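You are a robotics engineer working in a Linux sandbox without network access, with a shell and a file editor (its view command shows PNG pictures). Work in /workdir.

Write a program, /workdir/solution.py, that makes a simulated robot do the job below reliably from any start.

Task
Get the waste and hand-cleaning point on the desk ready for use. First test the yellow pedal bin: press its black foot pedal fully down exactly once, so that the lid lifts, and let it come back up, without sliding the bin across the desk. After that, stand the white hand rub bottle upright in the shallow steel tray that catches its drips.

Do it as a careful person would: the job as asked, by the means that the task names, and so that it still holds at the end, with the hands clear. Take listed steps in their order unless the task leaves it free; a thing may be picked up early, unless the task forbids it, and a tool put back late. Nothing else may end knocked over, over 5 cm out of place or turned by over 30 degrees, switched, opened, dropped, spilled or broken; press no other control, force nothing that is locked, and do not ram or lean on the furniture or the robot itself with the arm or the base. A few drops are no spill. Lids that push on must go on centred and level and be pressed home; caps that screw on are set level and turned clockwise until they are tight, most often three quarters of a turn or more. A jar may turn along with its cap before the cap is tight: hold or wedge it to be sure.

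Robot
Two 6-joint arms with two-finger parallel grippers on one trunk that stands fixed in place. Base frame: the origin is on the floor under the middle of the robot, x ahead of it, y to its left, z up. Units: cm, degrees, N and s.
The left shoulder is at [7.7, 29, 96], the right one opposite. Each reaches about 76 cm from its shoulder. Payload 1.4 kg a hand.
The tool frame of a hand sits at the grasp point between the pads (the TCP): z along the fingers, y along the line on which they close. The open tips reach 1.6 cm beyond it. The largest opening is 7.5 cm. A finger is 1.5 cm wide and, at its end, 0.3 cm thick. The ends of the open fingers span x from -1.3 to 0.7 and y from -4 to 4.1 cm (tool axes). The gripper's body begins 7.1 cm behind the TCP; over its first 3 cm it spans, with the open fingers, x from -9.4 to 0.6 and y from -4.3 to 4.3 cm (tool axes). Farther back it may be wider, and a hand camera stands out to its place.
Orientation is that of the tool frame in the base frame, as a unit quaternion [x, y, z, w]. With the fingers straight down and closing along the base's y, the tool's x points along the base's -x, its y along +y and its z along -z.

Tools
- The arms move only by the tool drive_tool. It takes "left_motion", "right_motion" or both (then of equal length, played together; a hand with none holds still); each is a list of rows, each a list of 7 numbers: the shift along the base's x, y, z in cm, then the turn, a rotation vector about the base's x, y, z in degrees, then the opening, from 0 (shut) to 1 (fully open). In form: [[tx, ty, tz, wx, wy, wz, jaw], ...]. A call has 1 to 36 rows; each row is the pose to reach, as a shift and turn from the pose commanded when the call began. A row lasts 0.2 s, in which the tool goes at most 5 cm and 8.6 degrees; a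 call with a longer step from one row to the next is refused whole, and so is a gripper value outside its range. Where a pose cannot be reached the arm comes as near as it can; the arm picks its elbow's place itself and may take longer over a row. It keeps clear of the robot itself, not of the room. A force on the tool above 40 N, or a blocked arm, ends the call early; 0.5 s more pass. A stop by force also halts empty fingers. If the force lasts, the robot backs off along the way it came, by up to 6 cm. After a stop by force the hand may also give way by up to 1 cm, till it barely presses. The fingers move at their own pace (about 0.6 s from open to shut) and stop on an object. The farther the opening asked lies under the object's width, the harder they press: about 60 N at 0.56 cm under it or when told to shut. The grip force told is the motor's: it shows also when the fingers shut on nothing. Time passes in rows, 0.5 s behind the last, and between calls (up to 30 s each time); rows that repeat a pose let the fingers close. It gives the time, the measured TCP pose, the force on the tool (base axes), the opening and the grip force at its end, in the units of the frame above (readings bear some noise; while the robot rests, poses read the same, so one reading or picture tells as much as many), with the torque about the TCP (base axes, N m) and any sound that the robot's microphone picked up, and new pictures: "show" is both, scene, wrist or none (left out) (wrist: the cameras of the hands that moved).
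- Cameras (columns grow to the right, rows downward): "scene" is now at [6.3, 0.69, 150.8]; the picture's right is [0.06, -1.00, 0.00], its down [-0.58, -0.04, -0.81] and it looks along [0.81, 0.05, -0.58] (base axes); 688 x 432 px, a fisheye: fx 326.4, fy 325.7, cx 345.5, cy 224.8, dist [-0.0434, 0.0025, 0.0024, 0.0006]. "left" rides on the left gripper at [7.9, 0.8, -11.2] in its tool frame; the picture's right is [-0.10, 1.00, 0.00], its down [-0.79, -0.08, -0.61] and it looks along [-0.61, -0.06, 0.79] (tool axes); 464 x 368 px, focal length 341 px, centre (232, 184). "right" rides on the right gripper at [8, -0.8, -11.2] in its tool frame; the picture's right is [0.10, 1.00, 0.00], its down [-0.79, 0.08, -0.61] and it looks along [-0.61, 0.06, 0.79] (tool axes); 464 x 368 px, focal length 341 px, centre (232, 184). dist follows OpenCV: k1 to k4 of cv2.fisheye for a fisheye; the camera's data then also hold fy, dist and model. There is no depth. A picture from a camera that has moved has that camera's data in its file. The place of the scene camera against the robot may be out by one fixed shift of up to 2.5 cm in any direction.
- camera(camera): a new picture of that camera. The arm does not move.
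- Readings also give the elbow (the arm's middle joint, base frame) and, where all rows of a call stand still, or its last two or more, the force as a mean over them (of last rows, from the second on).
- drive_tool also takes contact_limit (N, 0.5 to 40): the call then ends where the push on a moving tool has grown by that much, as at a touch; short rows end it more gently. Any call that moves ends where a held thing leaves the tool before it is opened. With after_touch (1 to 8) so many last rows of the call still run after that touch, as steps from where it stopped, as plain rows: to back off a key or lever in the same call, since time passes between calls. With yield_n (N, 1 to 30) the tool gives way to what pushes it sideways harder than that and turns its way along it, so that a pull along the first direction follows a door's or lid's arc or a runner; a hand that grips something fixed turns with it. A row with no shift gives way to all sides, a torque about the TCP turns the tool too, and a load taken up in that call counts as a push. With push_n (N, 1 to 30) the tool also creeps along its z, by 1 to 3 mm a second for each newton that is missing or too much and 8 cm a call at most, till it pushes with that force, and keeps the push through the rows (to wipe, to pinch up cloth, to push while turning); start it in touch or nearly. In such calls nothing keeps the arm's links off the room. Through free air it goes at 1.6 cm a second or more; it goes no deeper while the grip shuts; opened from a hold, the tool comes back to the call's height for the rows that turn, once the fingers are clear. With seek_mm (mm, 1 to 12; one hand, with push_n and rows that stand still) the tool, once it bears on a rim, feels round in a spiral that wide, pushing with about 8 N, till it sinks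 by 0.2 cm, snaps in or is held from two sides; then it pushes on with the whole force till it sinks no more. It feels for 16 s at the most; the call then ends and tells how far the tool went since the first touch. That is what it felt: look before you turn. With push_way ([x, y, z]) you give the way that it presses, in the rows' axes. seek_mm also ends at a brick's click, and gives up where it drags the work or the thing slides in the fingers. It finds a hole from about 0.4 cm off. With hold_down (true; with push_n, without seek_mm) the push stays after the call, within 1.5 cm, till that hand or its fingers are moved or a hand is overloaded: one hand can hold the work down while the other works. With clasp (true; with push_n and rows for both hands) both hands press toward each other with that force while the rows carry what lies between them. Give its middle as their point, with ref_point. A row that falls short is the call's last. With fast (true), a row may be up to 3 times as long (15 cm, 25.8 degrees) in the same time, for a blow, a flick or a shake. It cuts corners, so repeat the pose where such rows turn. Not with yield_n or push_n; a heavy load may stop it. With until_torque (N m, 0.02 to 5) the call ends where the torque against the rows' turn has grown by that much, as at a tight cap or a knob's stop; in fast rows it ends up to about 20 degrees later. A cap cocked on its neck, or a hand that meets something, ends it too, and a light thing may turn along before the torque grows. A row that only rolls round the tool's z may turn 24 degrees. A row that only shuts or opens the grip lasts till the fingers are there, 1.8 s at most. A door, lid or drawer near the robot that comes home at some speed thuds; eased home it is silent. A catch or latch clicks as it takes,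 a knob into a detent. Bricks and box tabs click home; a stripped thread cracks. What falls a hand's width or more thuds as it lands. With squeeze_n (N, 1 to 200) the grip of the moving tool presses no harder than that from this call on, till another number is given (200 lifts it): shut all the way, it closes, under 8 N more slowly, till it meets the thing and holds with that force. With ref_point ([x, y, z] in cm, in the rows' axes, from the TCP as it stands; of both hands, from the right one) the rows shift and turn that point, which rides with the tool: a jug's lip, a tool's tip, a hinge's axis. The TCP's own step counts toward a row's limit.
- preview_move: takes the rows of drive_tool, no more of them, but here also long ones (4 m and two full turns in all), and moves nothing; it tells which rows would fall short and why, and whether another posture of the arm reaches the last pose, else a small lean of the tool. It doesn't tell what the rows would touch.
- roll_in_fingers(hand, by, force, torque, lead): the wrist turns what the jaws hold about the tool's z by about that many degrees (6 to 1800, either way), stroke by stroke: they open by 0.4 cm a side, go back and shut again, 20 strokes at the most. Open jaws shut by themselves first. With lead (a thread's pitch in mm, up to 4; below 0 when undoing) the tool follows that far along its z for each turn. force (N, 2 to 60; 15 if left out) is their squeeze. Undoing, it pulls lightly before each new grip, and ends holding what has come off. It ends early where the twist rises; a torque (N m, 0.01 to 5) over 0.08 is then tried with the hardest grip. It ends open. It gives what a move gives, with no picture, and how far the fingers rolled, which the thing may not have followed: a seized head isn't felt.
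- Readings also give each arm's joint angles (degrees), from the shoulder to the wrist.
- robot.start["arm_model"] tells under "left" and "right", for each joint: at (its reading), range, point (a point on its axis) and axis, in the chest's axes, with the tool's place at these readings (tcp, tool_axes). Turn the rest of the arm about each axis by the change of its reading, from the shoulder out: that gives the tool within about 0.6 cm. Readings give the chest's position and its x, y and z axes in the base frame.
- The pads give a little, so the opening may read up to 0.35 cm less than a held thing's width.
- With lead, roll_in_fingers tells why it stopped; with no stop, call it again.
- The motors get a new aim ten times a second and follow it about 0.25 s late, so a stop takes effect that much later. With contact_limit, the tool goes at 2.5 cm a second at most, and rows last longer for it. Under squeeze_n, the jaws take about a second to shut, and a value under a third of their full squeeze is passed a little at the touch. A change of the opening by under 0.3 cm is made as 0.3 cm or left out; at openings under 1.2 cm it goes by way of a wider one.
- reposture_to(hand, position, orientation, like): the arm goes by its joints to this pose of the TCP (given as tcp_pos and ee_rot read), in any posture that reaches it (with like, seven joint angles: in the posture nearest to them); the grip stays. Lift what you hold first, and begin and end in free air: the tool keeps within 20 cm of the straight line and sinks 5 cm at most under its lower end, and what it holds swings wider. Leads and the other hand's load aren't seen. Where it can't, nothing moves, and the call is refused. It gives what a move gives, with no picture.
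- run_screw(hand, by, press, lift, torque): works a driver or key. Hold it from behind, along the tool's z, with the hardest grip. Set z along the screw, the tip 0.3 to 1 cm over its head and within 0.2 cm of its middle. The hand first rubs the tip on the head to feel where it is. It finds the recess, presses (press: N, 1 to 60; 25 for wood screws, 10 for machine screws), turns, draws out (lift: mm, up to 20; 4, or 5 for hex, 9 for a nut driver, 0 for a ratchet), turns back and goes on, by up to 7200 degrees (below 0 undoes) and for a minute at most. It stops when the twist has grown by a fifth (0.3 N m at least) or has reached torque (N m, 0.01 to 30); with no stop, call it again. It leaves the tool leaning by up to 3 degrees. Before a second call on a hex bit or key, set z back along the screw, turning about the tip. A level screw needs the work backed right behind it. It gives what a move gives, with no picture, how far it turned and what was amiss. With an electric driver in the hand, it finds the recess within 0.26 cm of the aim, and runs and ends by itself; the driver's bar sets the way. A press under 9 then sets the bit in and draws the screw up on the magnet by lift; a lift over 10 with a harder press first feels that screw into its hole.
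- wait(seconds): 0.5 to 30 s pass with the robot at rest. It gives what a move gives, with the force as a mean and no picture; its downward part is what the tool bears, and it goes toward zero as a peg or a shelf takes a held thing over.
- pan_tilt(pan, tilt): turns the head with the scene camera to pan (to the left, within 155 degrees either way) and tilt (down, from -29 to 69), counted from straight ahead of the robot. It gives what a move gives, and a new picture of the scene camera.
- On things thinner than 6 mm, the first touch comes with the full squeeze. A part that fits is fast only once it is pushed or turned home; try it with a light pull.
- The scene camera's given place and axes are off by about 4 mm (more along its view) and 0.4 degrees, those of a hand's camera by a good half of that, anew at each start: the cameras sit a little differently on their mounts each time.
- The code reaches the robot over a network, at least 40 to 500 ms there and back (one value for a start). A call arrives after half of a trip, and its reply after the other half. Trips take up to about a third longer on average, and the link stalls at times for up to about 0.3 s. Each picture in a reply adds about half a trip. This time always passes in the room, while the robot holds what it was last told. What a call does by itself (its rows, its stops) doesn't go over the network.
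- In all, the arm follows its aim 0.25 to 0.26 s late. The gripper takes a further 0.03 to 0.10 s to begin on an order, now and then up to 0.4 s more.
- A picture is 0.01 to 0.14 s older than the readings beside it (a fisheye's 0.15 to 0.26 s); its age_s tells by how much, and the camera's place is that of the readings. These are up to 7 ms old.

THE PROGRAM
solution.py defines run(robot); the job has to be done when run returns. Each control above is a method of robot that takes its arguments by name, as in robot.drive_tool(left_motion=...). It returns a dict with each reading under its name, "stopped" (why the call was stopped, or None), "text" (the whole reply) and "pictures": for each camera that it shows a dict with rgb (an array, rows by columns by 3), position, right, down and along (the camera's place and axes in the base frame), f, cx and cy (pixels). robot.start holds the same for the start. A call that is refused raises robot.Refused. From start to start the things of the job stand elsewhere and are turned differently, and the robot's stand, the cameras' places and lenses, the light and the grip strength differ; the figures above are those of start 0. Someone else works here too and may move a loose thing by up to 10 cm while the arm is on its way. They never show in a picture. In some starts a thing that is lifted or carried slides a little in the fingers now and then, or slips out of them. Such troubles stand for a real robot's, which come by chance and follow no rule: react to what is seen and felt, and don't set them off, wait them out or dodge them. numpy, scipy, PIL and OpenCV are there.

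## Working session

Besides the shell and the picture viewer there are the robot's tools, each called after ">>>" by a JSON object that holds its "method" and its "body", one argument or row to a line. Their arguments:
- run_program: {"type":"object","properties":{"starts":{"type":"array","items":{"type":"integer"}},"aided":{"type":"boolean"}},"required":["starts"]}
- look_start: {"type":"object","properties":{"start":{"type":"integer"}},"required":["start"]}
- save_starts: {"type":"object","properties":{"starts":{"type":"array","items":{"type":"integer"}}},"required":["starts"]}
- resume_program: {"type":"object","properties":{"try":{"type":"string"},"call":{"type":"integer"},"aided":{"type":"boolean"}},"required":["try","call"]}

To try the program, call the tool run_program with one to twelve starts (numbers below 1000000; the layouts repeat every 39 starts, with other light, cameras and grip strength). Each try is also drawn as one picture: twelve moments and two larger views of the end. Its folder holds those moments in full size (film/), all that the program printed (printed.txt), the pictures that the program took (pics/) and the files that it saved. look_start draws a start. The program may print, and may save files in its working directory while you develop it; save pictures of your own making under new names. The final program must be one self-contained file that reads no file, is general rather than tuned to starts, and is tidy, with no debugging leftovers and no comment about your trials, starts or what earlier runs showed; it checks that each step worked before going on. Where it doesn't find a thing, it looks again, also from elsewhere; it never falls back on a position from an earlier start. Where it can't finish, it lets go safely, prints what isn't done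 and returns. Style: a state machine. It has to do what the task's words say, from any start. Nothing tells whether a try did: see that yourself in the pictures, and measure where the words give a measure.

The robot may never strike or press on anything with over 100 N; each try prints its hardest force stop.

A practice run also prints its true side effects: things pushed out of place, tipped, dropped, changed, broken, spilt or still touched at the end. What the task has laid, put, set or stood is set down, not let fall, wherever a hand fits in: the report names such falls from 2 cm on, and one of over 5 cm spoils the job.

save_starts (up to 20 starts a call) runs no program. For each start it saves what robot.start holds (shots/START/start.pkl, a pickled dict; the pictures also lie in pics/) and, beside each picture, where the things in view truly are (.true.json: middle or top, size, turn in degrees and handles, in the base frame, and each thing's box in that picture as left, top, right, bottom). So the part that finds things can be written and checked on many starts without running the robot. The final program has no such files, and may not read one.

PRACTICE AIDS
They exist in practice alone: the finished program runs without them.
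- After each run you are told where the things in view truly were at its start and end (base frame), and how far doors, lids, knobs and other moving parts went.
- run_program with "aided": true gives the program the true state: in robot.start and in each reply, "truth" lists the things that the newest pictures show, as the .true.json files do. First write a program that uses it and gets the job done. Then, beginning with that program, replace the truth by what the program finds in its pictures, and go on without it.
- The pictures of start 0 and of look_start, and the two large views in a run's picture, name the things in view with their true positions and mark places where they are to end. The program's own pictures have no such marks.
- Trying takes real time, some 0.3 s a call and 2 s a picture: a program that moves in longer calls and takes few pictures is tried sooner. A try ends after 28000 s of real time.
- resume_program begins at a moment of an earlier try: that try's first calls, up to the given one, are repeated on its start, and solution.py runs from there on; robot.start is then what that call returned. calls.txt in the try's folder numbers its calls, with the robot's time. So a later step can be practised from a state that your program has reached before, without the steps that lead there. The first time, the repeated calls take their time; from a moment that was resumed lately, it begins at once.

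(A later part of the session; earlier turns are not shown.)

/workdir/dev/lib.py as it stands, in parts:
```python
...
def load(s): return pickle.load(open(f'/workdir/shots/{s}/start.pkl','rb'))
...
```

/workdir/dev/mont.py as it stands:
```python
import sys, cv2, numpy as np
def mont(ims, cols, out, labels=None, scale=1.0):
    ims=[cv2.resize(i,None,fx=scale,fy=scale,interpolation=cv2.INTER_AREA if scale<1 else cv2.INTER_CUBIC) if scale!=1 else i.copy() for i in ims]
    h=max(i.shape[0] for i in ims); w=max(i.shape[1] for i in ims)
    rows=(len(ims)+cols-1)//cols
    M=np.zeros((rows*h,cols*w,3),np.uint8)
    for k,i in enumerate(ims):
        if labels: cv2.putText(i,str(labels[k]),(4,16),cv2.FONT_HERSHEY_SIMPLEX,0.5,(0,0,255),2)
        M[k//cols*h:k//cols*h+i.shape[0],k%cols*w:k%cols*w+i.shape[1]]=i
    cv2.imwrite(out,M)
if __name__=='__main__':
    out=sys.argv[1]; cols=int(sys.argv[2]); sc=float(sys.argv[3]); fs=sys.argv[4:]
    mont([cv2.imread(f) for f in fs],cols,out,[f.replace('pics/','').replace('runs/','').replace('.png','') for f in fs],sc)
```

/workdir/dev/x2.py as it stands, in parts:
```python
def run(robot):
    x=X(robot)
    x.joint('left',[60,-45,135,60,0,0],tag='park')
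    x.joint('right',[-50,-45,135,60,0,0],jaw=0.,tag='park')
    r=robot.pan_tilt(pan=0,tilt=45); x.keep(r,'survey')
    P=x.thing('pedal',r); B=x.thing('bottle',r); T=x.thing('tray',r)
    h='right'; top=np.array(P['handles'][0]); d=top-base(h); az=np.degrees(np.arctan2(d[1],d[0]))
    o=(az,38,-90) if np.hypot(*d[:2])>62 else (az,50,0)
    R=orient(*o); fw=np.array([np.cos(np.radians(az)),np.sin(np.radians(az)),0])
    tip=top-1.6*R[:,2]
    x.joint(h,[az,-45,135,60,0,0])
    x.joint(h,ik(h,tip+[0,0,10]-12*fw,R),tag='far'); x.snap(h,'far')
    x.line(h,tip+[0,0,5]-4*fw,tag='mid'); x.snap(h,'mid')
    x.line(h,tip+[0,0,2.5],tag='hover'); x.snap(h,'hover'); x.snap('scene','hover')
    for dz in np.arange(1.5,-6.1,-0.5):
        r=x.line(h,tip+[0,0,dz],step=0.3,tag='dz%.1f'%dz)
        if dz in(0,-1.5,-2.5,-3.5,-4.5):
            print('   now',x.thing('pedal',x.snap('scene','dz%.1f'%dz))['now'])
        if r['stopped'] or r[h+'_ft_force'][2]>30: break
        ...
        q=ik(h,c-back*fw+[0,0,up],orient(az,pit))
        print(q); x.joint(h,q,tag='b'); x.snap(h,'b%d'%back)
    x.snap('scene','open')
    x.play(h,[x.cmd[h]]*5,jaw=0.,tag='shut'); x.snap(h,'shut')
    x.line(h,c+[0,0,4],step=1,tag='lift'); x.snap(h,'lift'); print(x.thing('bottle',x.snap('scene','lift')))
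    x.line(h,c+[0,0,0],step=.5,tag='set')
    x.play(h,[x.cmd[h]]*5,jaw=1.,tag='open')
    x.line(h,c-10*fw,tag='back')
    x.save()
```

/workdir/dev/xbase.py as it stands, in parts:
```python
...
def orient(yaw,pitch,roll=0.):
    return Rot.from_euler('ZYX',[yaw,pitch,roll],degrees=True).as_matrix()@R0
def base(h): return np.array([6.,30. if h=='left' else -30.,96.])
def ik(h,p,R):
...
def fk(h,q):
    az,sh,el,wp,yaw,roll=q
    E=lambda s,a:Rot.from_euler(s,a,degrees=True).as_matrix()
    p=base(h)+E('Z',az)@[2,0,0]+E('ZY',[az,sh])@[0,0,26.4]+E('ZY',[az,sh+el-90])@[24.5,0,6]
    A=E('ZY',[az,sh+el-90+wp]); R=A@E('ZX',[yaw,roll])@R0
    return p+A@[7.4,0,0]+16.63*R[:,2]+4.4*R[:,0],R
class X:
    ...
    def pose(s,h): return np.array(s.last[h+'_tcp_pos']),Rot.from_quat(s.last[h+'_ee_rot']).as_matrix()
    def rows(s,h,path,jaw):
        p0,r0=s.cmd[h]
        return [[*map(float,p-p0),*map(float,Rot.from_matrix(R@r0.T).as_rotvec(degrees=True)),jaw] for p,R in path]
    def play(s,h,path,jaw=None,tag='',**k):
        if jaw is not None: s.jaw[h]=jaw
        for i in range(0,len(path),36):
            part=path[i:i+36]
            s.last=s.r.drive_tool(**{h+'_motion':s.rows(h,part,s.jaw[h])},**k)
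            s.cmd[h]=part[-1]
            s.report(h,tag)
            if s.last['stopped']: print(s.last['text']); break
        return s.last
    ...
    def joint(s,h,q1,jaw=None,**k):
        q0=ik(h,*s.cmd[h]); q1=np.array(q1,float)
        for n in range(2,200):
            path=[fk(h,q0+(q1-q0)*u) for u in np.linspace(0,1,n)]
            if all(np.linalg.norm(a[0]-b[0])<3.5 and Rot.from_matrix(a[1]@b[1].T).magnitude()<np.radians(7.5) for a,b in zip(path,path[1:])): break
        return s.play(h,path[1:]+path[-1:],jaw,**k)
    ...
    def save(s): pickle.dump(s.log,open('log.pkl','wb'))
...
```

>>> {"method": "run_program", "body": {
  "starts": [0,17],
  "aided": true
}}

```text
start 0: the program ran to its end; ended at 69 s after 57 calls; force stops 0; side effects: none; picture: runs/005_start0/film.png
truly, at the start (base frame, cm): soiled waste bin pedal middle [73.6, -9.7, 78.9], turned to -0.0 degrees (shut 0.0, open 6.0); hand rub bottle middle [66.0, 3.2, 84.5], turned 83.0 degrees
truly, at the end (base frame, cm): soiled waste bin pedal middle [73.6, -9.7, 78.9], turned to -0.0 degrees (shut 0.0, open 6.0); hand rub bottle middle [66.0, 3.2, 84.5], turned 83.0 degrees; instrument tray top [69.9, 28.9, 75.3], turned 12.0 degrees; instrument tray middle [69.9, 28.9, 75.9], turned 12.0 degrees; desk phone zero key middle [90.4, 38.1, 78.1], slid to -0.0 (shut 0.0, open 0.2); desk phone nine key middle [93.0, 37.0, 78.6], slid to -0.0 (shut 0.0, open 0.2)
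truly, parts that move: soiled waste bin pedal turns from 0 (shut) to 6 (open) degrees: -0 at the start, -0 to -0 on the way, -0 at the end; soiled waste bin lid turns from 0 (shut) to 94 (open) degrees: -0 at the start, -0 to -0 on the way, -0 at the end; desk phone zero key slides from 0 (shut) to 2 (open) mm: -0 at the start, -0 to -0 on the way, -0 at the end; desk phone nine key slides from 0 (shut) to 2 (open) mm: -0 at the start, -0 to -0 on the way, -0 at the end
 right t 31.6 pos [ 69.94 -25.57  79.74] err [ -2.15 -15.51   3.85] [ 43.18 -21.37 -30.17] F [-9.8 -1.1 12.9] w 0.0 44.9 
   now -0.0
dz-5.0 right t 33.0 pos [ 70.12 -25.71  79.76] err [ -1.97 -15.65   4.37] [ 42.63 -22.23 -30.2 ] F [-8.3  1.2 12.7] w 0.0 44.9 
dz-5.5 right t 34.1 pos [ 70.24 -25.74  79.81] err [ -1.85 -15.68   4.92] [ 42.37 -22.96 -30.01] F [-9.   1.2 13.6] w 0.0 44.7 
dz-6.0 right t 35.2 pos [ 70.42 -25.76  79.87] err [ -1.67 -15.7    5.48] [ 41.87 -23.99 -29.85] F [-8.7  1.2 14.3] w 0.0 44.2 
   now -0.0
up right t 40.7 pos [ 69.   -24.97  83.77] err [ -3.09 -14.91  -0.62] [ 45.03 -16.03 -30.2 ] F [ 2.7  0.3 -2.6] w 0.0 44.6 
   now -0.0
 right t 43.0 pos [ 57.54 -28.39  89.76] err [ -3.06 -14.86  -0.63] [ 45.02 -15.16 -31.  ] F [ 4.4  0.5 -2.2] w 0.0 44.8 
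 right t 46.5 pos [ 18.52 -40.38  97.87] err [ -2.83 -15.01   0.21] [ -0.38  -0.29 -56.85] F [2.1 1.5 0.3] w 0.0 44.5 
 right t 49.1 pos [ 13.34 -57.11  97.53] err [ -2.97 -14.83  -0.13] [  0.36  -0.15 -56.35] F [-0.7  2.8 -2.5] w 0.0 44.8 
 left t 50.2 pos [15.84 42.7  97.76] err [-4.8  19.24  0.1 ] [-0.07  0.33 76.35] F [-0.6  0.1  0.2] w 7.5 0.1 
[-24.07  23.22 102.32   9.46  -0.     0.  ]
b left t 53.3 pos [46.36 28.9  90.82] err [-5.03 19.17  0.02] [-17.95   8.65  73.45] F [-1.9  0.5  0.3] w 7.5 0.0 
[-24.07  33.86  84.37  11.76   0.     0.  ]
b left t 55.0 pos [52.88 26.14 93.02] err [-4.9  19.27  0.22] [-24.12  10.37  71.52] F [-3.8  2.3 -1.6] w 7.5 0.2 
[-24.07  40.18  80.98  -1.16   0.     0.  ]
b left t 56.5 pos [57.17 24.39 92.94] err [-5.18 19.56  0.14] [-34.03  15.47  66.2 ] F [-4.6  1.3  0.2] w 7.5 0.0 
[-24.07  50.09  63.52   6.4    0.     0.  ]
b left t 58.1 pos [61.08 22.5  93.25] err [-4.92 19.3   0.45] [-35.14  15.36  65.57] F [-5.4  2.4 -0.8] w 7.5 0.1 
shut left t 60.7 pos [61.13 22.51 93.27] err [-4.87 19.31  0.47] [-35.04  15.34  65.64] F [-5.5  1.  -1.5] w 0.0 44.0 
lift left t 62.6 pos [61.1  22.5  95.63] err [-4.9  19.3  -1.17] [-34.15  16.45  66.02] F [-1.2  1.6 -3.1] w 0.0 43.0 
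{'name': 'hand rub bottle', 'centre': [66.0, 3.2, 84.5], 'size': [6.8, 6.8, 19.0], 'yaw': 83.0, 'tilt': 0, 'foot_top_z': [75.0, 94.0]}
set left t 65.6 pos [61.31 22.48 93.74] err [-4.69 19.28  0.94] [-35.29  15.22  65.53] F [0.8 0.1 0.9] w 0.0 43.0 
open left t 67.6 pos [61.3  22.49 93.47] err [-4.7  19.29  0.67] [-35.34  15.06  65.54] F [-0.2 -0.1  1.2] w 7.5 0.1 
back left t 69.3 pos [52.16 26.43 92.53] err [-4.71 19.15 -0.27] [-34.45  16.11  66.35] F [ 6.3 -2.  -0.4] w 7.5 0.1

start 17: the program ran to its end; ended at 69 s after 57 calls; force stops 0; side effects: none; picture: runs/005_start17/film.png
truly, at the start (base frame, cm): soiled waste bin pedal middle [56.3, -13.3, 78.9], turned to -0.0 degrees (shut 0.0, open 6.0); hand rub bottle middle [54.7, 4.4, 84.5], turned 10.0 degrees; instrument tray top [60.4, 17.3, 75.3], turned -8.0 degrees; instrument tray middle [60.4, 17.3, 75.9], turned -8.0 degrees
truly, at the end (base frame, cm): soiled waste bin pedal middle [56.3, -13.3, 78.9], turned to -0.0 degrees (shut 0.0, open 6.0); hand rub bottle middle [54.7, 4.4, 84.5], turned 10.0 degrees; instrument tray top [60.4, 17.3, 75.3], turned -8.0 degrees; instrument tray middle [60.4, 17.3, 75.9], turned -8.0 degrees
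truly, parts that move: soiled waste bin pedal turns from 0 (shut) to 6 (open) degrees: -0 at the start, -0 to -0 on the way, -0 at the end; soiled waste bin lid turns from 0 (shut) to 94 (open) degrees: -0 at the start, -0 to -0 on the way, -0 at the end; desk phone zero key slides from 0 (shut) to 2 (open) mm: -0 at the start, -0 to -0 on the way, -0 at the end
 right t 31.8 pos [ 53.04 -28.32  76.87] err [ -1.98 -14.69   0.74] [  9.57   2.66 -53.86] F [-0.7 -0.9  3.5] w 0.0 40.9 
   now -0.0
dz-5.0 right t 33.2 pos [ 53.05 -28.32  76.83] err [ -1.97 -14.69   1.2 ] [  9.57   2.66 -53.86] F [-2.7  0.3  5.7] w 0.0 40.5 
dz-5.5 right t 34.3 pos [ 53.02 -28.3   76.8 ] err [ -2.   -14.67   1.67] [  9.48   2.53 -53.88] F [-3.9 -0.2  8.7] w 0.0 40.8 
dz-6.0 right t 35.4 pos [ 53.02 -28.31  76.76] err [ -2.   -14.68   2.13] [  9.48   2.53 -53.88] F [-6.4  0.  11.6] w 0.0 40.9 
   now -0.0
up right t 40.9 pos [ 52.43 -28.36  83.78] err [ -2.59 -14.73  -0.85] [  8.65   3.92 -53.99] F [-0.1 -1.  -1.8] w 0.0 41.4 
   now -0.0
 right t 43.3 pos [ 41.74 -32.    90.7 ] err [ -1.9  -14.57   0.07] [  9.21   2.52 -54.53] F [ 4.   0.9 -0.4] w 0.0 41.4 
 right t 45.8 pos [ 19.09 -39.79  98.01] err [ -2.12 -14.87   0.35] [ -0.49  -0.76 -55.43] F [1.8 1.  2.2] w 0.0 40.1 
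 right t 48.8 pos [ 14.06 -56.79  97.53] err [ -2.25 -14.51  -0.13] [  0.06  -0.14 -54.68] F [-1.4  2.6 -2.6] w 0.0 40.7 
 left t 49.7 pos [14.13 43.75 97.75] err [-6.07 21.21  0.09] [ 0.04  0.47 87.32] F [-0.7  1.4  3.3] w 7.5 0.0 
[-27.73   1.48 129.37   4.15   0.     0.  ]
b left t 52.2 pos [34.68 33.02 91.13] err [-5.86 21.18  0.33] [-20.06  10.65  83.26] F [0.5 1.4 3.8] w 7.5 0.1 
[-27.73  11.76 115.92   2.32   0.     0.  ]
b left t 54.0 pos [40.31 29.79 92.47] err [-6.42 21.2  -0.33] [-25.55  14.48  81.44] F [-3.9  1.  -1.5] w 7.5 0.2 
[-27.73  18.64 114.54 -13.18   0.     0.  ]
b left t 55.6 pos [44.92 27.61 92.75] err [-6.24 21.35 -0.05] [-37.9   20.29  75.59] F [-2.5  0.2  1. ] w 7.5 0.0 
[-27.73  26.36 103.33  -9.69   0.     0.  ]
b left t 57.3 pos [48.59 25.61 92.75] err [-6.11 21.21 -0.05] [-38.46  20.49  74.9 ] F [-4.7  1.8 -0.9] w 7.5 0.0 
shut left t 60.0 pos [48.6  25.64 92.76] err [-6.1  21.24 -0.04] [-38.46  20.43  75.09] F [-2.   0.1 -1.4] w 0.0 40.7 
lift left t 62.0 pos [48.62 25.66 96.04] err [-6.08 21.26 -0.76] [-38.07  20.91  75.38] F [ 0.   0.7 -2.3] w 0.0 40.9 
{'name': 'hand rub bottle', 'centre': [54.7, 4.4, 84.5], 'size': [6.8, 6.8, 19.0], 'yaw': 10.0, 'tilt': 0, 'foot_top_z': [75.0, 94.0]}
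set left t 65.1 pos [48.91 25.63 93.41] err [-5.79 21.23  0.61] [-38.9   19.95  74.89] F [ 0.7 -0.4  2.2] w 0.0 41.0 
open left t 67.2 pos [48.77 25.66 93.21] err [-5.93 21.26  0.41] [-38.73  20.2   74.96] F [-0.4 -0.4  1.8] w 7.5 0.1 
back left t 68.9 pos [40.38 30.25 93.09] err [-5.47 21.2   0.29] [-39.02  19.63  75.17] F [ 3.9 -1.1  0.4] w 7.5 0.0
```

```bash
cd /workdir; head -6 runs/005_start17/printed.txt | cut -c1-300; head -8 runs/005_start17/calls.txt | cut -c1-300
```

```text
park left t 3.8 pos [13.88 43.89 97.81] err [-0.14  0.    0.15] [-0.15  0.43  0.42] F [ 2.9 -0.9  3.5] w 7.5 0.1 
park right t 6.3 pos [ 16.37 -42.26  97.84] err [0.06 0.02 0.18] [-0.04  0.17  0.65] F [ 0.5 -0.2  1.7] w 0.0 41.1 
 right t 9.0 pos [ 18.83 -39.5   97.75] err [ -2.38 -14.58   0.09] [  0.16   0.23 -55.23] F [-1.4 -0.7  1. ] w 0.0 41.1 
far right t 11.5 pos [ 40.92 -32.13  90.45] err [ -2.72 -14.7   -0.18] [  8.89   3.43 -54.07] F [-3.8 -1.4  0.3] w 0.0 40.6 
mid right t 13.5 pos [ 48.43 -29.6   85.73] err [ -2.8  -14.71   0.1 ] [  9.05   3.49 -53.86] F [-4.9 -1.4  1.1] w 0.0 41.3 
hover right t 15.2 pos [ 52.45 -28.37  83.35] err [ -2.57 -14.74   0.22] [  9.1    3.23 -53.87] F [-5.8 -1.5  0.5] w 0.0 41.0 
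1 3.8 s drive_tool
2 6.3 s drive_tool
3 7.6 s pan_tilt
4 9.0 s drive_tool
5 11.5 s drive_tool
6 11.7 s camera
7 13.5 s drive_tool
8 13.7 s camera
```

```bash
cd /workdir; cat > dev/x3.py <<'E'
def run(robot):
    x=X(robot); x.jaw['right']=0.
    h='right'
    q0=ik(h,*x.cmd[h]); q1=np.array([18,-45,135,60,0,0.])
    path=[fk(h,q0+(q1-q0)*u) for u in np.linspace(0,1,12)[1:]]
    print(robot.preview_move(right_motion=x.rows(h,path,0.))['text'][:900])
    r=x.joint(h,q1); print({k:v for k,v in r.items() if k not in('text','truth')}.keys()); print(r['text'][:700])
E
cat dev/xbase.py dev/x3.py > solution.py
```

```text
(no output)
```

>>> {"method": "resume_program", "body": {
  "try": "runs/005_start17",
  "call": 3
}}

```text
start 17: the program ran to its end; ended at 9 s after 2 calls; force stops 0; side effects: none; picture: runs/006_start17/film.png
truly, at the start (base frame, cm): soiled waste bin pedal middle [56.3, -13.3, 78.9], turned to -0.0 degrees (shut 0.0, open 6.0); hand rub bottle middle [54.7, 4.4, 84.5], turned 10.0 degrees; instrument tray top [60.4, 17.3, 75.3], turned -8.0 degrees; instrument tray middle [60.4, 17.3, 75.9], turned -8.0 degrees
truly, at the end (base frame, cm): soiled waste bin pedal middle [56.3, -13.3, 78.9], turned to -0.0 degrees (shut 0.0, open 6.0); hand rub bottle middle [54.7, 4.4, 84.5], turned 10.0 degrees; instrument tray top [60.4, 17.3, 75.3], turned -8.0 degrees
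truly, parts that move: soiled waste bin pedal turns from 0 (shut) to 6 (open) degrees: -0 at the start, -0 to -0 on the way, -0 at the end
right hand would fall short: row 2, 3, 4, 5, 6, 7, 8, 9, 10, 11 (row 2: the arm would meet the robot's body; short by 1.5 cm and 5.0 degrees; no clear posture reaches the last pose from here; it does with the tool turned by [-12.0, -4.0, -8.0] degrees about the base axes)
 right t 8.8 pos [ 16.91 -41.7   97.8 ] err [ -4.34 -16.66   0.14] [ -0.    -0.07 -64.86] F [-0.3 -0.2 -0.2] w 0.0 40.4 
dict_keys(['stopped', 't', 'left_tcp_pos', 'left_ee_rot', 'left_ft_force', 'left_ft_torque', 'left_gripper_width', 'left_finger_force', 'left_joint angles', 'left_elbow', 'right_tcp_pos', 'right_ee_rot', 'right_ft_force', 'right_ft_torque', 'right_gripper_width', 'right_finger_force', 'right_joint angles', 'right_elbow', 'right hand out of reach, approached as far as the arm can', "right joints allow a turn about the tool's z of", 'chest position', 'chest axes', 'head pan, tilt', 'pictures'])
t: 8.8
left_tcp_pos: [13.9, 43.88, 97.81]
left_ee_rot: [-0.486, 0.836, 0.131, 0.22]
left_ft_force: [3.2, -0.1, 2.0]
left_ft_torque: [-0.04, 0.08, 0.1]
left_gripper_width: 7.5
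left_finger_force: 0.1
left_joint angles: [-59.9, -44.7, 0.0, 134.5, 60.5, 90.5, 0.3]
left_elbow: [-2.3, 15.62, 114.8]
right_tcp_pos: [16.91, -41.7, 97.8]
right_ee_rot: [0.384, 0.886, -0.103, 0.238]
right_ft_force: [-0.3, -0.2, -0.2]
right_ft_torque: [0.03, -0.04, -0.05]
right_gripper_width: 0.0
right_finger_force: 40.4
right_joint angles: [-47.0, -45.1, 0.0, 134.8, 60.3, 89.9, -0.1]
right_elbow: [-5.38, -17.8, 114.61]
right hand out of reach, approached as far as the arm can: row 1 (row 1: the arm would meet the robot'
```

```bash
cd /workdir
python3 - <<'E'
s=open('dev/xbase.py').read()
s=s.replace("            if s.last['stopped']: print(s.last['text']); break","""            short=[v for k,v in s.last.items() if 'out of reach' in k]
            if s.last['stopped'] or short:
                print('STOP',s.last['stopped'],short); s.cmd[h]=s.pose(h); break""")
s+='''def parkq(az):
    q=ik('left',base('left')+[26,0,6],orient(0,45)); q[0]=az; return q
'''
open('dev/xbase.py','w').write(s)
s=open('dev/x2.py').read()
s=s.replace('[60,-45,135,60,0,0]','parkq(65)').replace('[-50,-45,135,60,0,0]','parkq(-55)').replace('[az,-45,135,60,0,0]','parkq(az)')
s=s.replace("    x.save()","    x.save(); print('.\\n'*700)")
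open('dev/x2.py','w').write(s)
E
cat dev/xbase.py dev/x2.py > solution.py; python3 -c "
from solution import *
print(parkq(0))"
```

```text
[  0.   -33.97 128.13  40.84   0.     0.  ]
```

>>> {"method": "run_program", "body": {
  "starts": [0,17],
  "aided": true
}}

```text
start 0: the program ran to its end; ended at 73 s after 57 calls; force stops 0; side effects: none; picture: runs/007_start0/film.png
truly, at the start (base frame, cm): soiled waste bin pedal middle [73.6, -9.7, 78.9], turned to -0.0 degrees (shut 0.0, open 6.0); hand rub bottle middle [66.0, 3.2, 84.5], turned 83.0 degrees
truly, at the end (base frame, cm): soiled waste bin pedal middle [73.6, -9.7, 78.9], turned to -0.0 degrees (shut 0.0, open 6.0); hand rub bottle middle [64.9, 3.6, 84.5], turned 82.0 degrees; instrument tray middle [69.9, 28.9, 75.9], turned 12.0 degrees; soiled waste bin middle [88.6, -9.1, 92.2], turned -88.0 degrees; soiled waste bin lid middle [88.5, -9.1, 111.3], turned to -0.0 degrees (shut 0.0, open 94.0)
truly, parts that move: soiled waste bin pedal turns from 0 (shut) to 6 (open) degrees: -0 at the start, -0 to -0 on the way, -0 at the end; soiled waste bin lid turns from 0 (shut) to 94 (open) degrees: -0 at the start, -0 to -0 on the way, -0 at the end
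76 93.19] err [-0.12 -0.11  0.39] [-0.32 -0.39  0.27] F [-4.9  3.1 -1.5] w 7.5 0.2 
[-24.07  40.18  80.98  -1.16   0.     0.  ]
b left t 60.7 pos [61.91  4.89 93.05] err [-0.44  0.06  0.25] [0.1  0.5  0.06] F [-5.8  2.4  0.6] w 7.5 0.0 
[-24.07  50.09  63.52   6.4    0.     0.  ]
b left t 62.2 pos [65.84  3.14 93.5 ] err [-0.16 -0.06  0.7 ] [-0.27 -0.46  0.12] F [-7.4  3.9 -0.7] w 7.5 0.1 
shut left t 64.8 pos [65.88  3.21 93.49] err [-0.12  0.01  0.69] [-0.23 -0.47  0.27] F [-3.6  1.6 -0.1] w 3.39 59.2 
lift left t 66.7 pos [64.66  3.79 93.76] err [-1.34  0.59 -3.04] [2.1  4.8  0.27] F [-10.    5.1  -5.6] w 3.39 59.6 
{'name': 'hand rub bottle', 'centre': [64.1, 3.8, 84.6], 'size': [6.8, 6.8, 19.0], 'yaw': 84.0, 'tilt': 4, 'foot_top_z': [74.8, 94.5]}
set left t 69.7 pos [65.87  3.37 93.58] err [-0.13  0.17  0.78] [0.29 0.26 0.35] F [ 2.3 -0.8  1.8] w 3.36 59.6 
open left t 71.5 pos [65.93  3.26 93.52] err [-0.07  0.06  0.72] [0.1  0.04 0.15] F [-2.1  1.5  0.5] w 7.5 0.0 
back left t 73.2 pos [56.92  7.33 92.18] err [ 0.05  0.05 -0.62] [0.46 0.75 0.25] F [ 6.1 -3.8  0.1] w 7.5 0.0 
.
.
.
.
.
.
.
.
.
.
.
.
.
.
.
.
.
.
.
.
.
.
.
.
.
.
.
.
.
.
.
.
.
.
.
.
.
.
.
.
.
.
.
.
.
.
.
.
.
.
.
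.
.
.
.
.
.
.
.
.
.
.
.
.
.
.
.
.
.
.
.
.
.
.
.
.
.
.
.
.
.
.
.
.
.
.
.
.
.
.
.
.
.
.
.
.
.
.
.
.
.
.
.
.
.
.
.
.
.
.
.
.
.
.
.
.
.
.
.
.
.
.
.
.
.
.
.
.
.
.
.
.
.
.
.
.
.
.
.
.
.
.
.
.
.
.
.
.
.
.
.
.
.
.
.
.
.
.
.
.
.
.
.
.
.
.
.
.
.
.
.
.
.
.
.
.
.
.
.
.
.
.
.
.
.
.
.
.
.
.
.
.
.
.
.
.
.
.
.
.
.
.
.
.
.
.
.
.
.
.
.
.
.
.
.
.
.
.
.
.
.
.
.
.
.
.
.
.
.
.
.
.
.
.
.
.
.
.
.
.
.
.
.
.
.
.
.
.
.
.
.
.
.
.
.
.
.
.
.
.
.
.
.
.
.
.
.
.
.
.
.
.
.
.
.
.
.
.
.
.
.
.
.
.
.
.
.
.
.
.
.
.
.
.
.
.
.
.
.
.
.
.
.
.
.
.
.
.
.
.
.
.
.
.
.
.
.
.
.
.
.
.
.
.
.
.
.
.
.
.
.
.
.
.
.
.
.
.
.
.
.
.
.
.
.
.
.
.
.
.
.
.
.
.
.
.
.
.
.
.
.
.
.
.
.
.
.
.
.
.
.
.
.
.
.
.
.
.
.
.
.
.
.
.
.
.
.
.
.
.
.
.
.
.
.
.
.
.
.
.
.
.
.
.
.
.
.
.
.
.
.
.
.
.
.
.
.
.
.
.
.
.
.
.
.
.
.
.
.
.
.
.
.
.
.
.
.
.
.
.
.
.
.
.
.
.
.
.
.
.
.
.
.
.
.
.
.
.
.
.
.
.
.
.
.
.
.
.
.
.
.
.
.
.
.
.
.
.
.
.
.
.
.
.
.
.
.
.
.
.
.
.
.
.
.
.
.
.
.
.
.
.
.
.
.
.
.
.
.
.
.
.
.
.
.
.
.
.
.
.
.
.
.
.
.
.
.
.
.
.
.
.
.
.
.
.
.
.
.
.
.
.
.
.
.
.
.
.
.
.
.
.
.
.
.
.
.
.
.
.
.
.
.
.
.
.
.
.
.
.
.
.
.
.
.
.
.
.
.
.
.
.
.
.
.
.
.
.
.
.
.
.
.
.
.
.
.
.
.
.
.
.
.
.
.
.
.
.
.
.
.
.
.
.
.
.
.
.
.
.
.
.
.
.
.
.
.
.
.
.
.
.
.
.
.
.
.
.
.
.
.
.
.
.
.
.
.
.
.
.
.
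.
.
.
.
.
.
.
.
.
.
.
.
.
.
.
.
.
.
.
.
.
.
.
.
.
.
.
.
.
.
.
.
.
.
.
.
.
.
.
.
.
.
.
.
.
.
.
.
.

start 17: the program ran to its end; ended at 72 s after 57 calls; force stops 0; side effects: none; picture: runs/007_start17/film.png
truly, at the start (base frame, cm): soiled waste bin pedal middle [56.3, -13.3, 78.9], turned to -0.0 degrees (shut 0.0, open 6.0); hand rub bottle middle [54.7, 4.4, 84.5], turned 10.0 degrees; instrument tray top [60.4, 17.3, 75.3], turned -8.0 degrees; instrument tray middle [60.4, 17.3, 75.9], turned -8.0 degrees
truly, at the end (base frame, cm): soiled waste bin pedal middle [58.4, -12.5, 78.9], turned to -0.0 degrees (shut 0.0, open 6.0); hand rub bottle middle [54.4, 4.3, 84.5], turned 11.0 degrees; instrument tray middle [60.4, 17.3, 75.9], turned -8.0 degrees; soiled waste bin middle [73.4, -12.4, 92.2], turned -90.0 degrees; soiled waste bin lid middle [73.3, -12.4, 111.3], turned to -0.0 degrees (shut 0.0, open 94.0)
truly, parts that move: soiled waste bin pedal turns from 0 (shut) to 6 (open) degrees: -0 at the start, -0 to 0.1 on the way, -0 at the end; soiled waste bin lid turns from 0 (shut) to 94 (open) degrees: -0 at the start, -0 to 1.5 on the way, -0 at the end
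 92.86] err [-0.31 -0.05  0.06] [ 0.02  0.25 -0.14] F [-5.   1.6  0. ] w 7.5 0.0 
[-27.73  18.64 114.54 -13.18   0.     0.  ]
b left t 59.1 pos [50.78  6.27 92.76] err [-0.38  0.01 -0.04] [-0.01  0.32 -0.12] F [-2.   1.3  1.6] w 7.5 0.1 
[-27.73  26.36 103.33  -9.69   0.     0.  ]
b left t 60.7 pos [54.47  4.26 93.02] err [-0.23 -0.14  0.22] [-0.33 -0.29 -0.08] F [-5.2  1.8  0.3] w 7.5 0.0 
shut left t 63.4 pos [54.57  4.36 93.16] err [-0.13 -0.04  0.36] [-0.17 -0.27  0.15] F [-5.2  1.1  0.7] w 3.38 53.0 
lift left t 65.4 pos [53.69  5.   93.5 ] err [-1.01  0.6  -3.3 ] [2.46 4.47 0.41] F [-1.8  1.4 -6.3] w 3.36 52.1 
{'name': 'hand rub bottle', 'centre': [53.9, 4.3, 84.6], 'size': [6.8, 6.8, 19.0], 'yaw': 12.0, 'tilt': 3, 'foot_top_z': [74.9, 94.3]}
set left t 68.5 pos [54.61  4.62 93.17] err [-0.09  0.22  0.37] [0.55 0.41 0.6 ] F [ 0.1 -0.8  1.7] w 3.36 50.8 
open left t 70.4 pos [54.77  4.44 93.42] err [0.07 0.04 0.62] [-0.08 -0.29  0.21] F [-0.4  0.1  1.6] w 7.46 0.0 
back left t 72.1 pos [45.94  9.06 92.59] err [ 0.09  0.01 -0.21] [0.26 0.42 0.16] F [ 4.3 -2.2 -0.1] w 7.46 0.0 
.
.
.
.
.
.
.
.
.
.
.
.
.
.
.
.
.
.
.
.
.
.
.
.
.
.
.
.
.
.
.
.
.
.
.
.
.
.
.
.
.
.
.
.
.
.
.
.
.
.
.
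.
.
.
.
.
.
.
.
.
.
.
.
.
.
.
.
.
.
.
.
.
.
.
.
.
.
.
.
.
.
.
.
.
.
.
.
.
.
.
.
.
.
.
.
.
.
.
.
.
.
.
.
.
.
.
.
.
.
.
.
.
.
.
.
.
.
.
.
.
.
.
.
.
.
.
.
.
.
.
.
.
.
.
.
.
.
.
.
.
.
.
.
.
.
.
.
.
.
.
.
.
.
.
.
.
.
.
.
.
.
.
.
.
.
.
.
.
.
.
.
.
.
.
.
.
.
.
.
.
.
.
.
.
.
.
.
.
.
.
.
.
.
.
.
.
.
.
.
.
.
.
.
.
.
.
.
.
.
.
.
.
.
.
.
.
.
.
.
.
.
.
.
.
.
.
.
.
.
.
.
.
.
.
.
.
.
.
.
.
.
.
.
.
.
.
.
.
.
.
.
.
.
.
.
.
.
.
.
.
.
.
.
.
.
.
.
.
.
.
.
.
.
.
.
.
.
.
.
.
.
.
.
.
.
.
.
.
.
.
.
.
.
.
.
.
.
.
.
.
.
.
.
.
.
.
.
.
.
.
.
.
.
.
.
.
.
.
.
.
.
.
.
.
.
.
.
.
.
.
.
.
.
.
.
.
.
.
.
.
.
.
.
.
.
.
.
.
.
.
.
.
.
.
.
.
.
.
.
.
.
.
.
.
.
.
.
.
.
.
.
.
.
.
.
.
.
.
.
.
.
.
.
.
.
.
.
.
.
.
.
.
.
.
.
.
.
.
.
.
.
.
.
.
.
.
.
.
.
.
.
.
.
.
.
.
.
.
.
.
.
.
.
.
.
.
.
.
.
.
.
.
.
.
.
.
.
.
.
.
.
.
.
.
.
.
.
.
.
.
.
.
.
.
.
.
.
.
.
.
.
.
.
.
.
.
.
.
.
.
.
.
.
.
.
.
.
.
.
.
.
.
.
.
.
.
.
.
.
.
.
.
.
.
.
.
.
.
.
.
.
.
.
.
.
.
.
.
.
.
.
.
.
.
.
.
.
.
.
.
.
.
.
.
.
.
.
.
.
.
.
.
.
.
.
.
.
.
.
.
.
.
.
.
.
.
.
.
.
.
.
.
.
.
.
.
.
.
.
.
.
.
.
.
.
.
.
.
.
.
.
.
.
.
.
.
.
.
.
.
.
.
.
.
.
.
.
.
.
.
.
.
.
.
.
.
.
.
.
.
.
.
.
.
.
.
.
.
.
.
.
.
.
.
.
.
.
.
.
.
.
.
.
.
.
.
.
.
.
.
.
.
.
.
.
.
.
.
.
.
.
.
.
.
.
.
.
.
.
.
.
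.
.
.
.
.
.
.
.
.
.
.
.
.
.
.
.
.
.
.
.
.
.
.
.
.
.
.
.
.
.
.
.
.
.
.
.
.
.
.
.
.
.
.
.
.
.
.
.
.
```

```bash
cd /workdir
for s in 0 17; do grep -E "^(far|mid|hover|dz|up|STOP)" runs/007_start$s/printed.txt | awk 'NR<4||NR%2==0' | sed 's/right t [0-9.]* //; s/ w 0.0.*//' | cut -c1-150; done; python3 - <<'E'
import pickle,cv2,sys
sys.path.insert(0,'dev')
from mont import mont
ims=[];lab=[]
for s in (0,17):
  L=pickle.load(open(f'runs/007_start{s}/log.pkl','rb'))
  for t,r in L:
    for c,p in r['pictures'].items():
        if c=='right': ims.append(p['rgb'][...,::-1]); lab.append(f'{s} {t}')
  for t,r in L:
    for c,p in r['pictures'].items():
        if c=='scene' and t in('hover','dz0.0','dz-1.5','down'): ims.append(cv2.resize(p['rgb'][140:263,330:485,::-1],(464,368),interpolation=cv2.INTER_CUBIC)); lab.append(f'{s} {t}')
mont(ims,4,'view/z.png',lab,scale=0.9)
E
```

```text
far pos [ 60.38 -13.78  90.58] err [-0.22 -0.25  0.19] [ 0.1   0.42 -0.24] F [-3.8 -1.7  0.2]
mid pos [ 68.19 -11.18  86.04] err [-0.07  0.04  0.65] [ 0.22 -0.62 -0.18] F [-8.2 -2.8  1.6]
hover pos [72.03 -9.89 83.73] err [-0.06  0.17  0.84] [ 0.2  -0.73 -0.28] F [-13.1  -4.2   1.8]
dz1.5 pos [71.94 -9.93 82.45] err [-0.15  0.13  0.56] [-0.17  0.05 -0.32] F [-6.6 -1.2  1.8]
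dz0.5 pos [72.05 -9.89 81.89] err [-0.04  0.17  1.  ] [ 0.06 -0.32 -0.31] F [-10.3  -3.3   2. ]
dz-0.5 pos [72.45 -9.71 81.85] err [0.36 0.35 1.96] [ 0.53 -1.75 -0.29] F [-6.3 -1.9  3.4]
dz-1.5 pos [72.85 -9.59 81.8 ] err [0.76 0.47 2.91] [ 0.93 -2.93 -0.17] F [-2.1 -0.6  3.9]
dz-2.5 pos [73.27 -9.41 81.72] err [1.18 0.65 3.83] [ 1.47 -4.61 -0.2 ] F [-9.2 -4.1  4.2]
dz-3.5 pos [73.64 -9.29 81.66] err [1.55 0.77 4.77] [ 1.75 -5.78 -0.23] F [-7.8 -2.3  6.2]
dz-4.5 pos [74.07 -9.14 81.6 ] err [1.98 0.92 5.71] [ 2.14 -7.41 -0.14] F [-7.7 -2.   7. ]
dz-5.5 pos [74.5  -9.04 81.55] err [2.41 1.02 6.66] [ 2.52 -8.79 -0.31] F [-6.7 -2.4  7.9]
up pos [ 71.92 -10.08  83.11] err [-0.17 -0.02 -1.28] [-1.04  0.77  0.14] F [ 3.4  2.7 -2.7]
far pos [ 43.24 -17.59  90.44] err [-0.4  -0.16 -0.19] [-0.17  0.42 -0.02] F [-4.1 -1.6  0. ]
mid pos [ 50.88 -15.05  85.79] err [-0.35 -0.16  0.16] [-0.11  0.28 -0.11] F [-4.7 -1.9  0.8]
hover pos [ 54.81 -13.84  83.37] err [-0.21 -0.21  0.24] [-0.04  0.08 -0.23] F [-8.9 -3.4  1.3]
dz1.5 pos [ 55.13 -13.7   82.7 ] err [ 0.11 -0.07  0.57] [ 0.09 -0.27 -0.09] F [-1.4 -0.6  2.5]
dz0.5 pos [ 55.29 -13.67  82.26] err [ 0.27 -0.04  1.13] [ 0.15 -0.63 -0.09] F [-2.6 -0.5  3.2]
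dz-0.5 pos [ 55.27 -13.65  81.27] err [ 0.25 -0.02  1.14] [ 0.17 -0.51 -0.19] F [-2.5 -1.2  5.9]
dz-1.5 pos [ 55.34 -13.6   81.2 ] err [0.32 0.03 2.07] [ 0.21 -0.77 -0.18] F [-9.  -2.9  9.5]
dz-2.5 pos [ 55.4  -13.58  81.14] err [0.38 0.05 3.01] [ 0.33 -1.11 -0.04] F [-11.2  -4.   14.7]
dz-3.5 pos [ 56.3  -13.25  81.07] err [1.28 0.38 3.94] [ 1.29 -3.57 -0.2 ] F [-10.1  -3.8  13. ]
dz-4.5 pos [ 57.12 -12.91  80.99] err [2.1  0.72 4.86] [ 2.12 -5.72 -0.13] F [-11.2  -5.   14.4]
dz-5.5 pos [ 58.6  -12.42  80.91] err [3.58 1.21 5.78] [ 3.71 -9.62 -0.35] F [-11.8  -2.9  13.7]
up pos [ 54.68 -13.75  83.62] err [-0.34 -0.12 -1.01] [-0.03  1.18 -0.4 ] F [-3.6 -1.2 -2.7]
```

View /workdir/view/z.png

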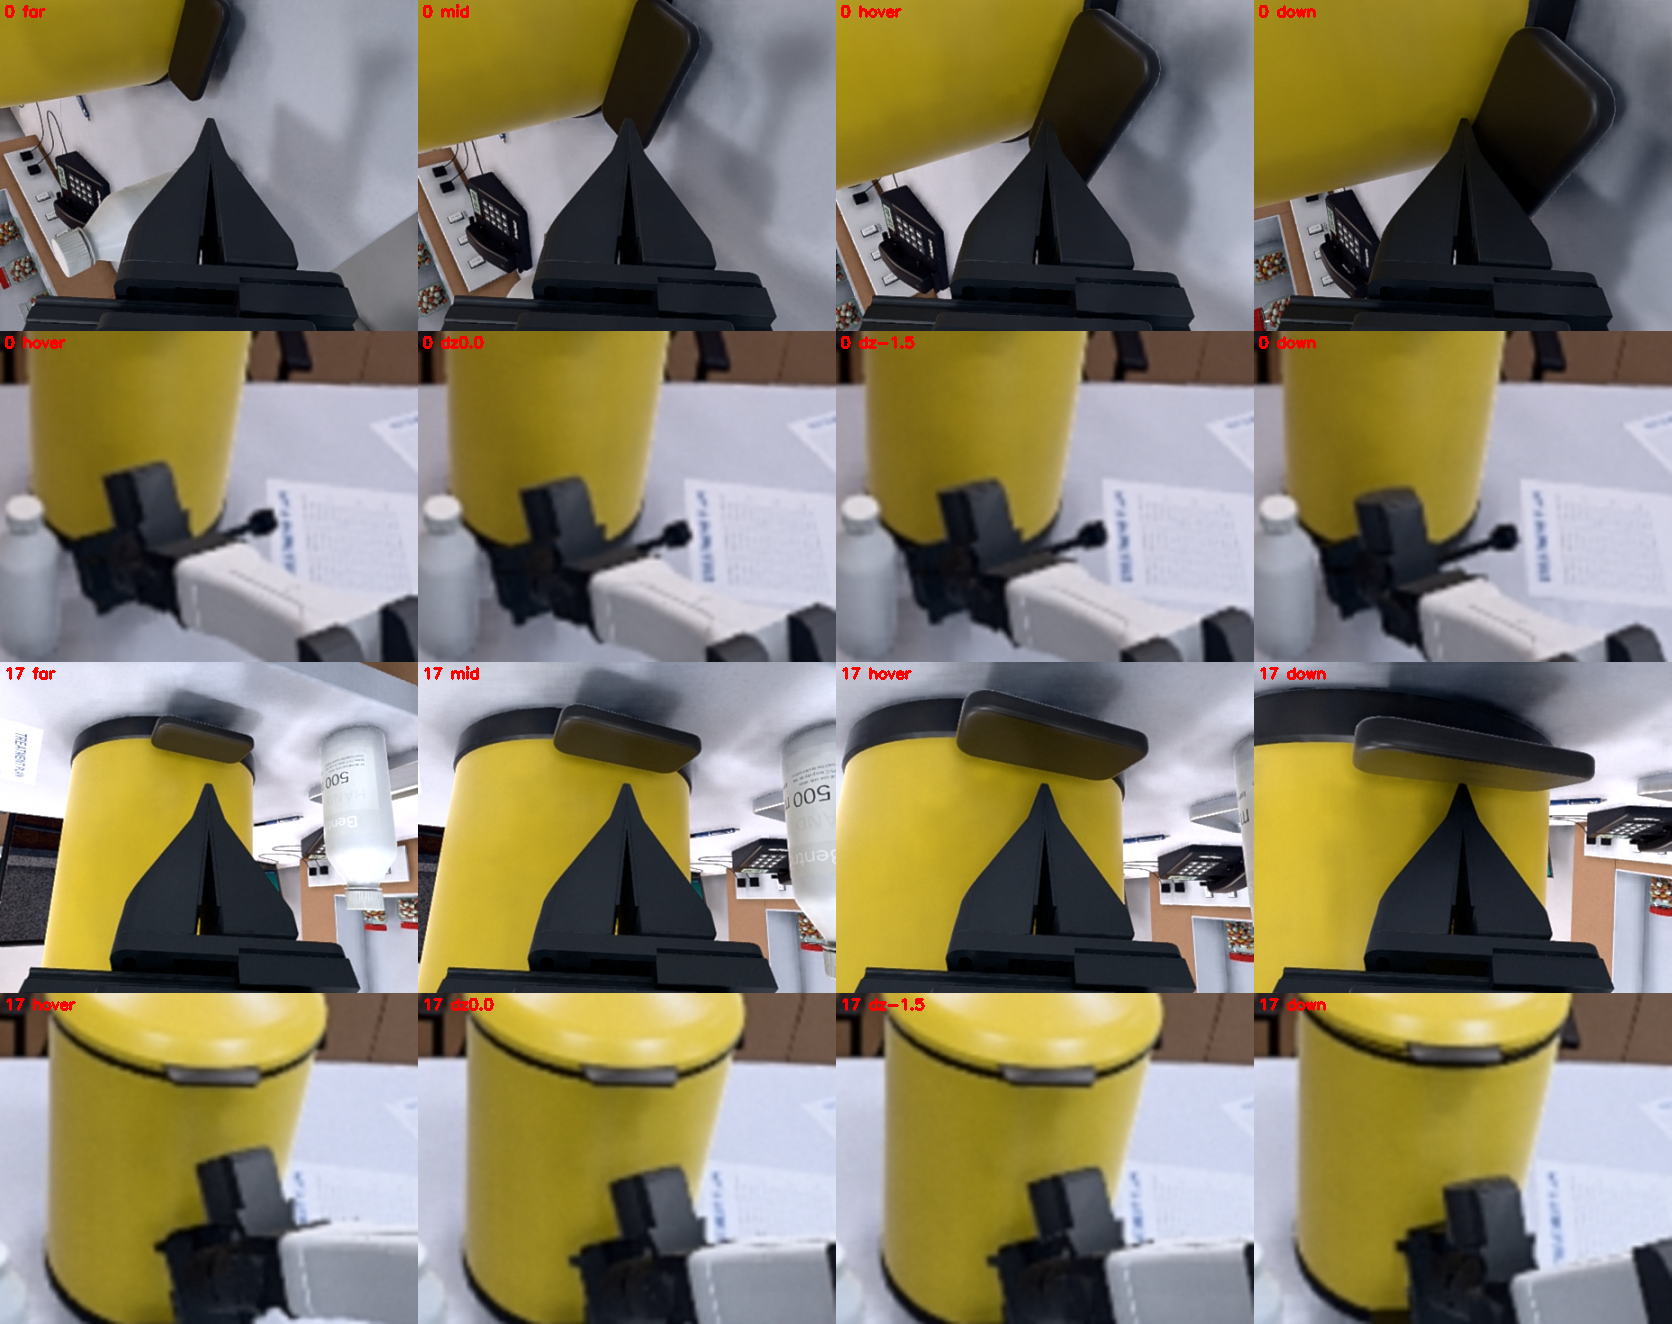

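```bash
cd /workdir
python3 - <<'E'
import pickle,cv2,sys
sys.path.insert(0,'dev')
from mont import mont
ims=[];lab=[]
for s in (0,17):
  L=pickle.load(open(f'runs/007_start{s}/log.pkl','rb'))
  for t,r in L:
    for c,p in r['pictures'].items():
        if c=='left' and t in('b16','b9','b0','shut'): ims.append(p['rgb'][...,::-1]); lab.append(f'{s} {t}')
mont(ims,4,'view/z.png',lab,scale=1)
E
```

```text
(no output)
```

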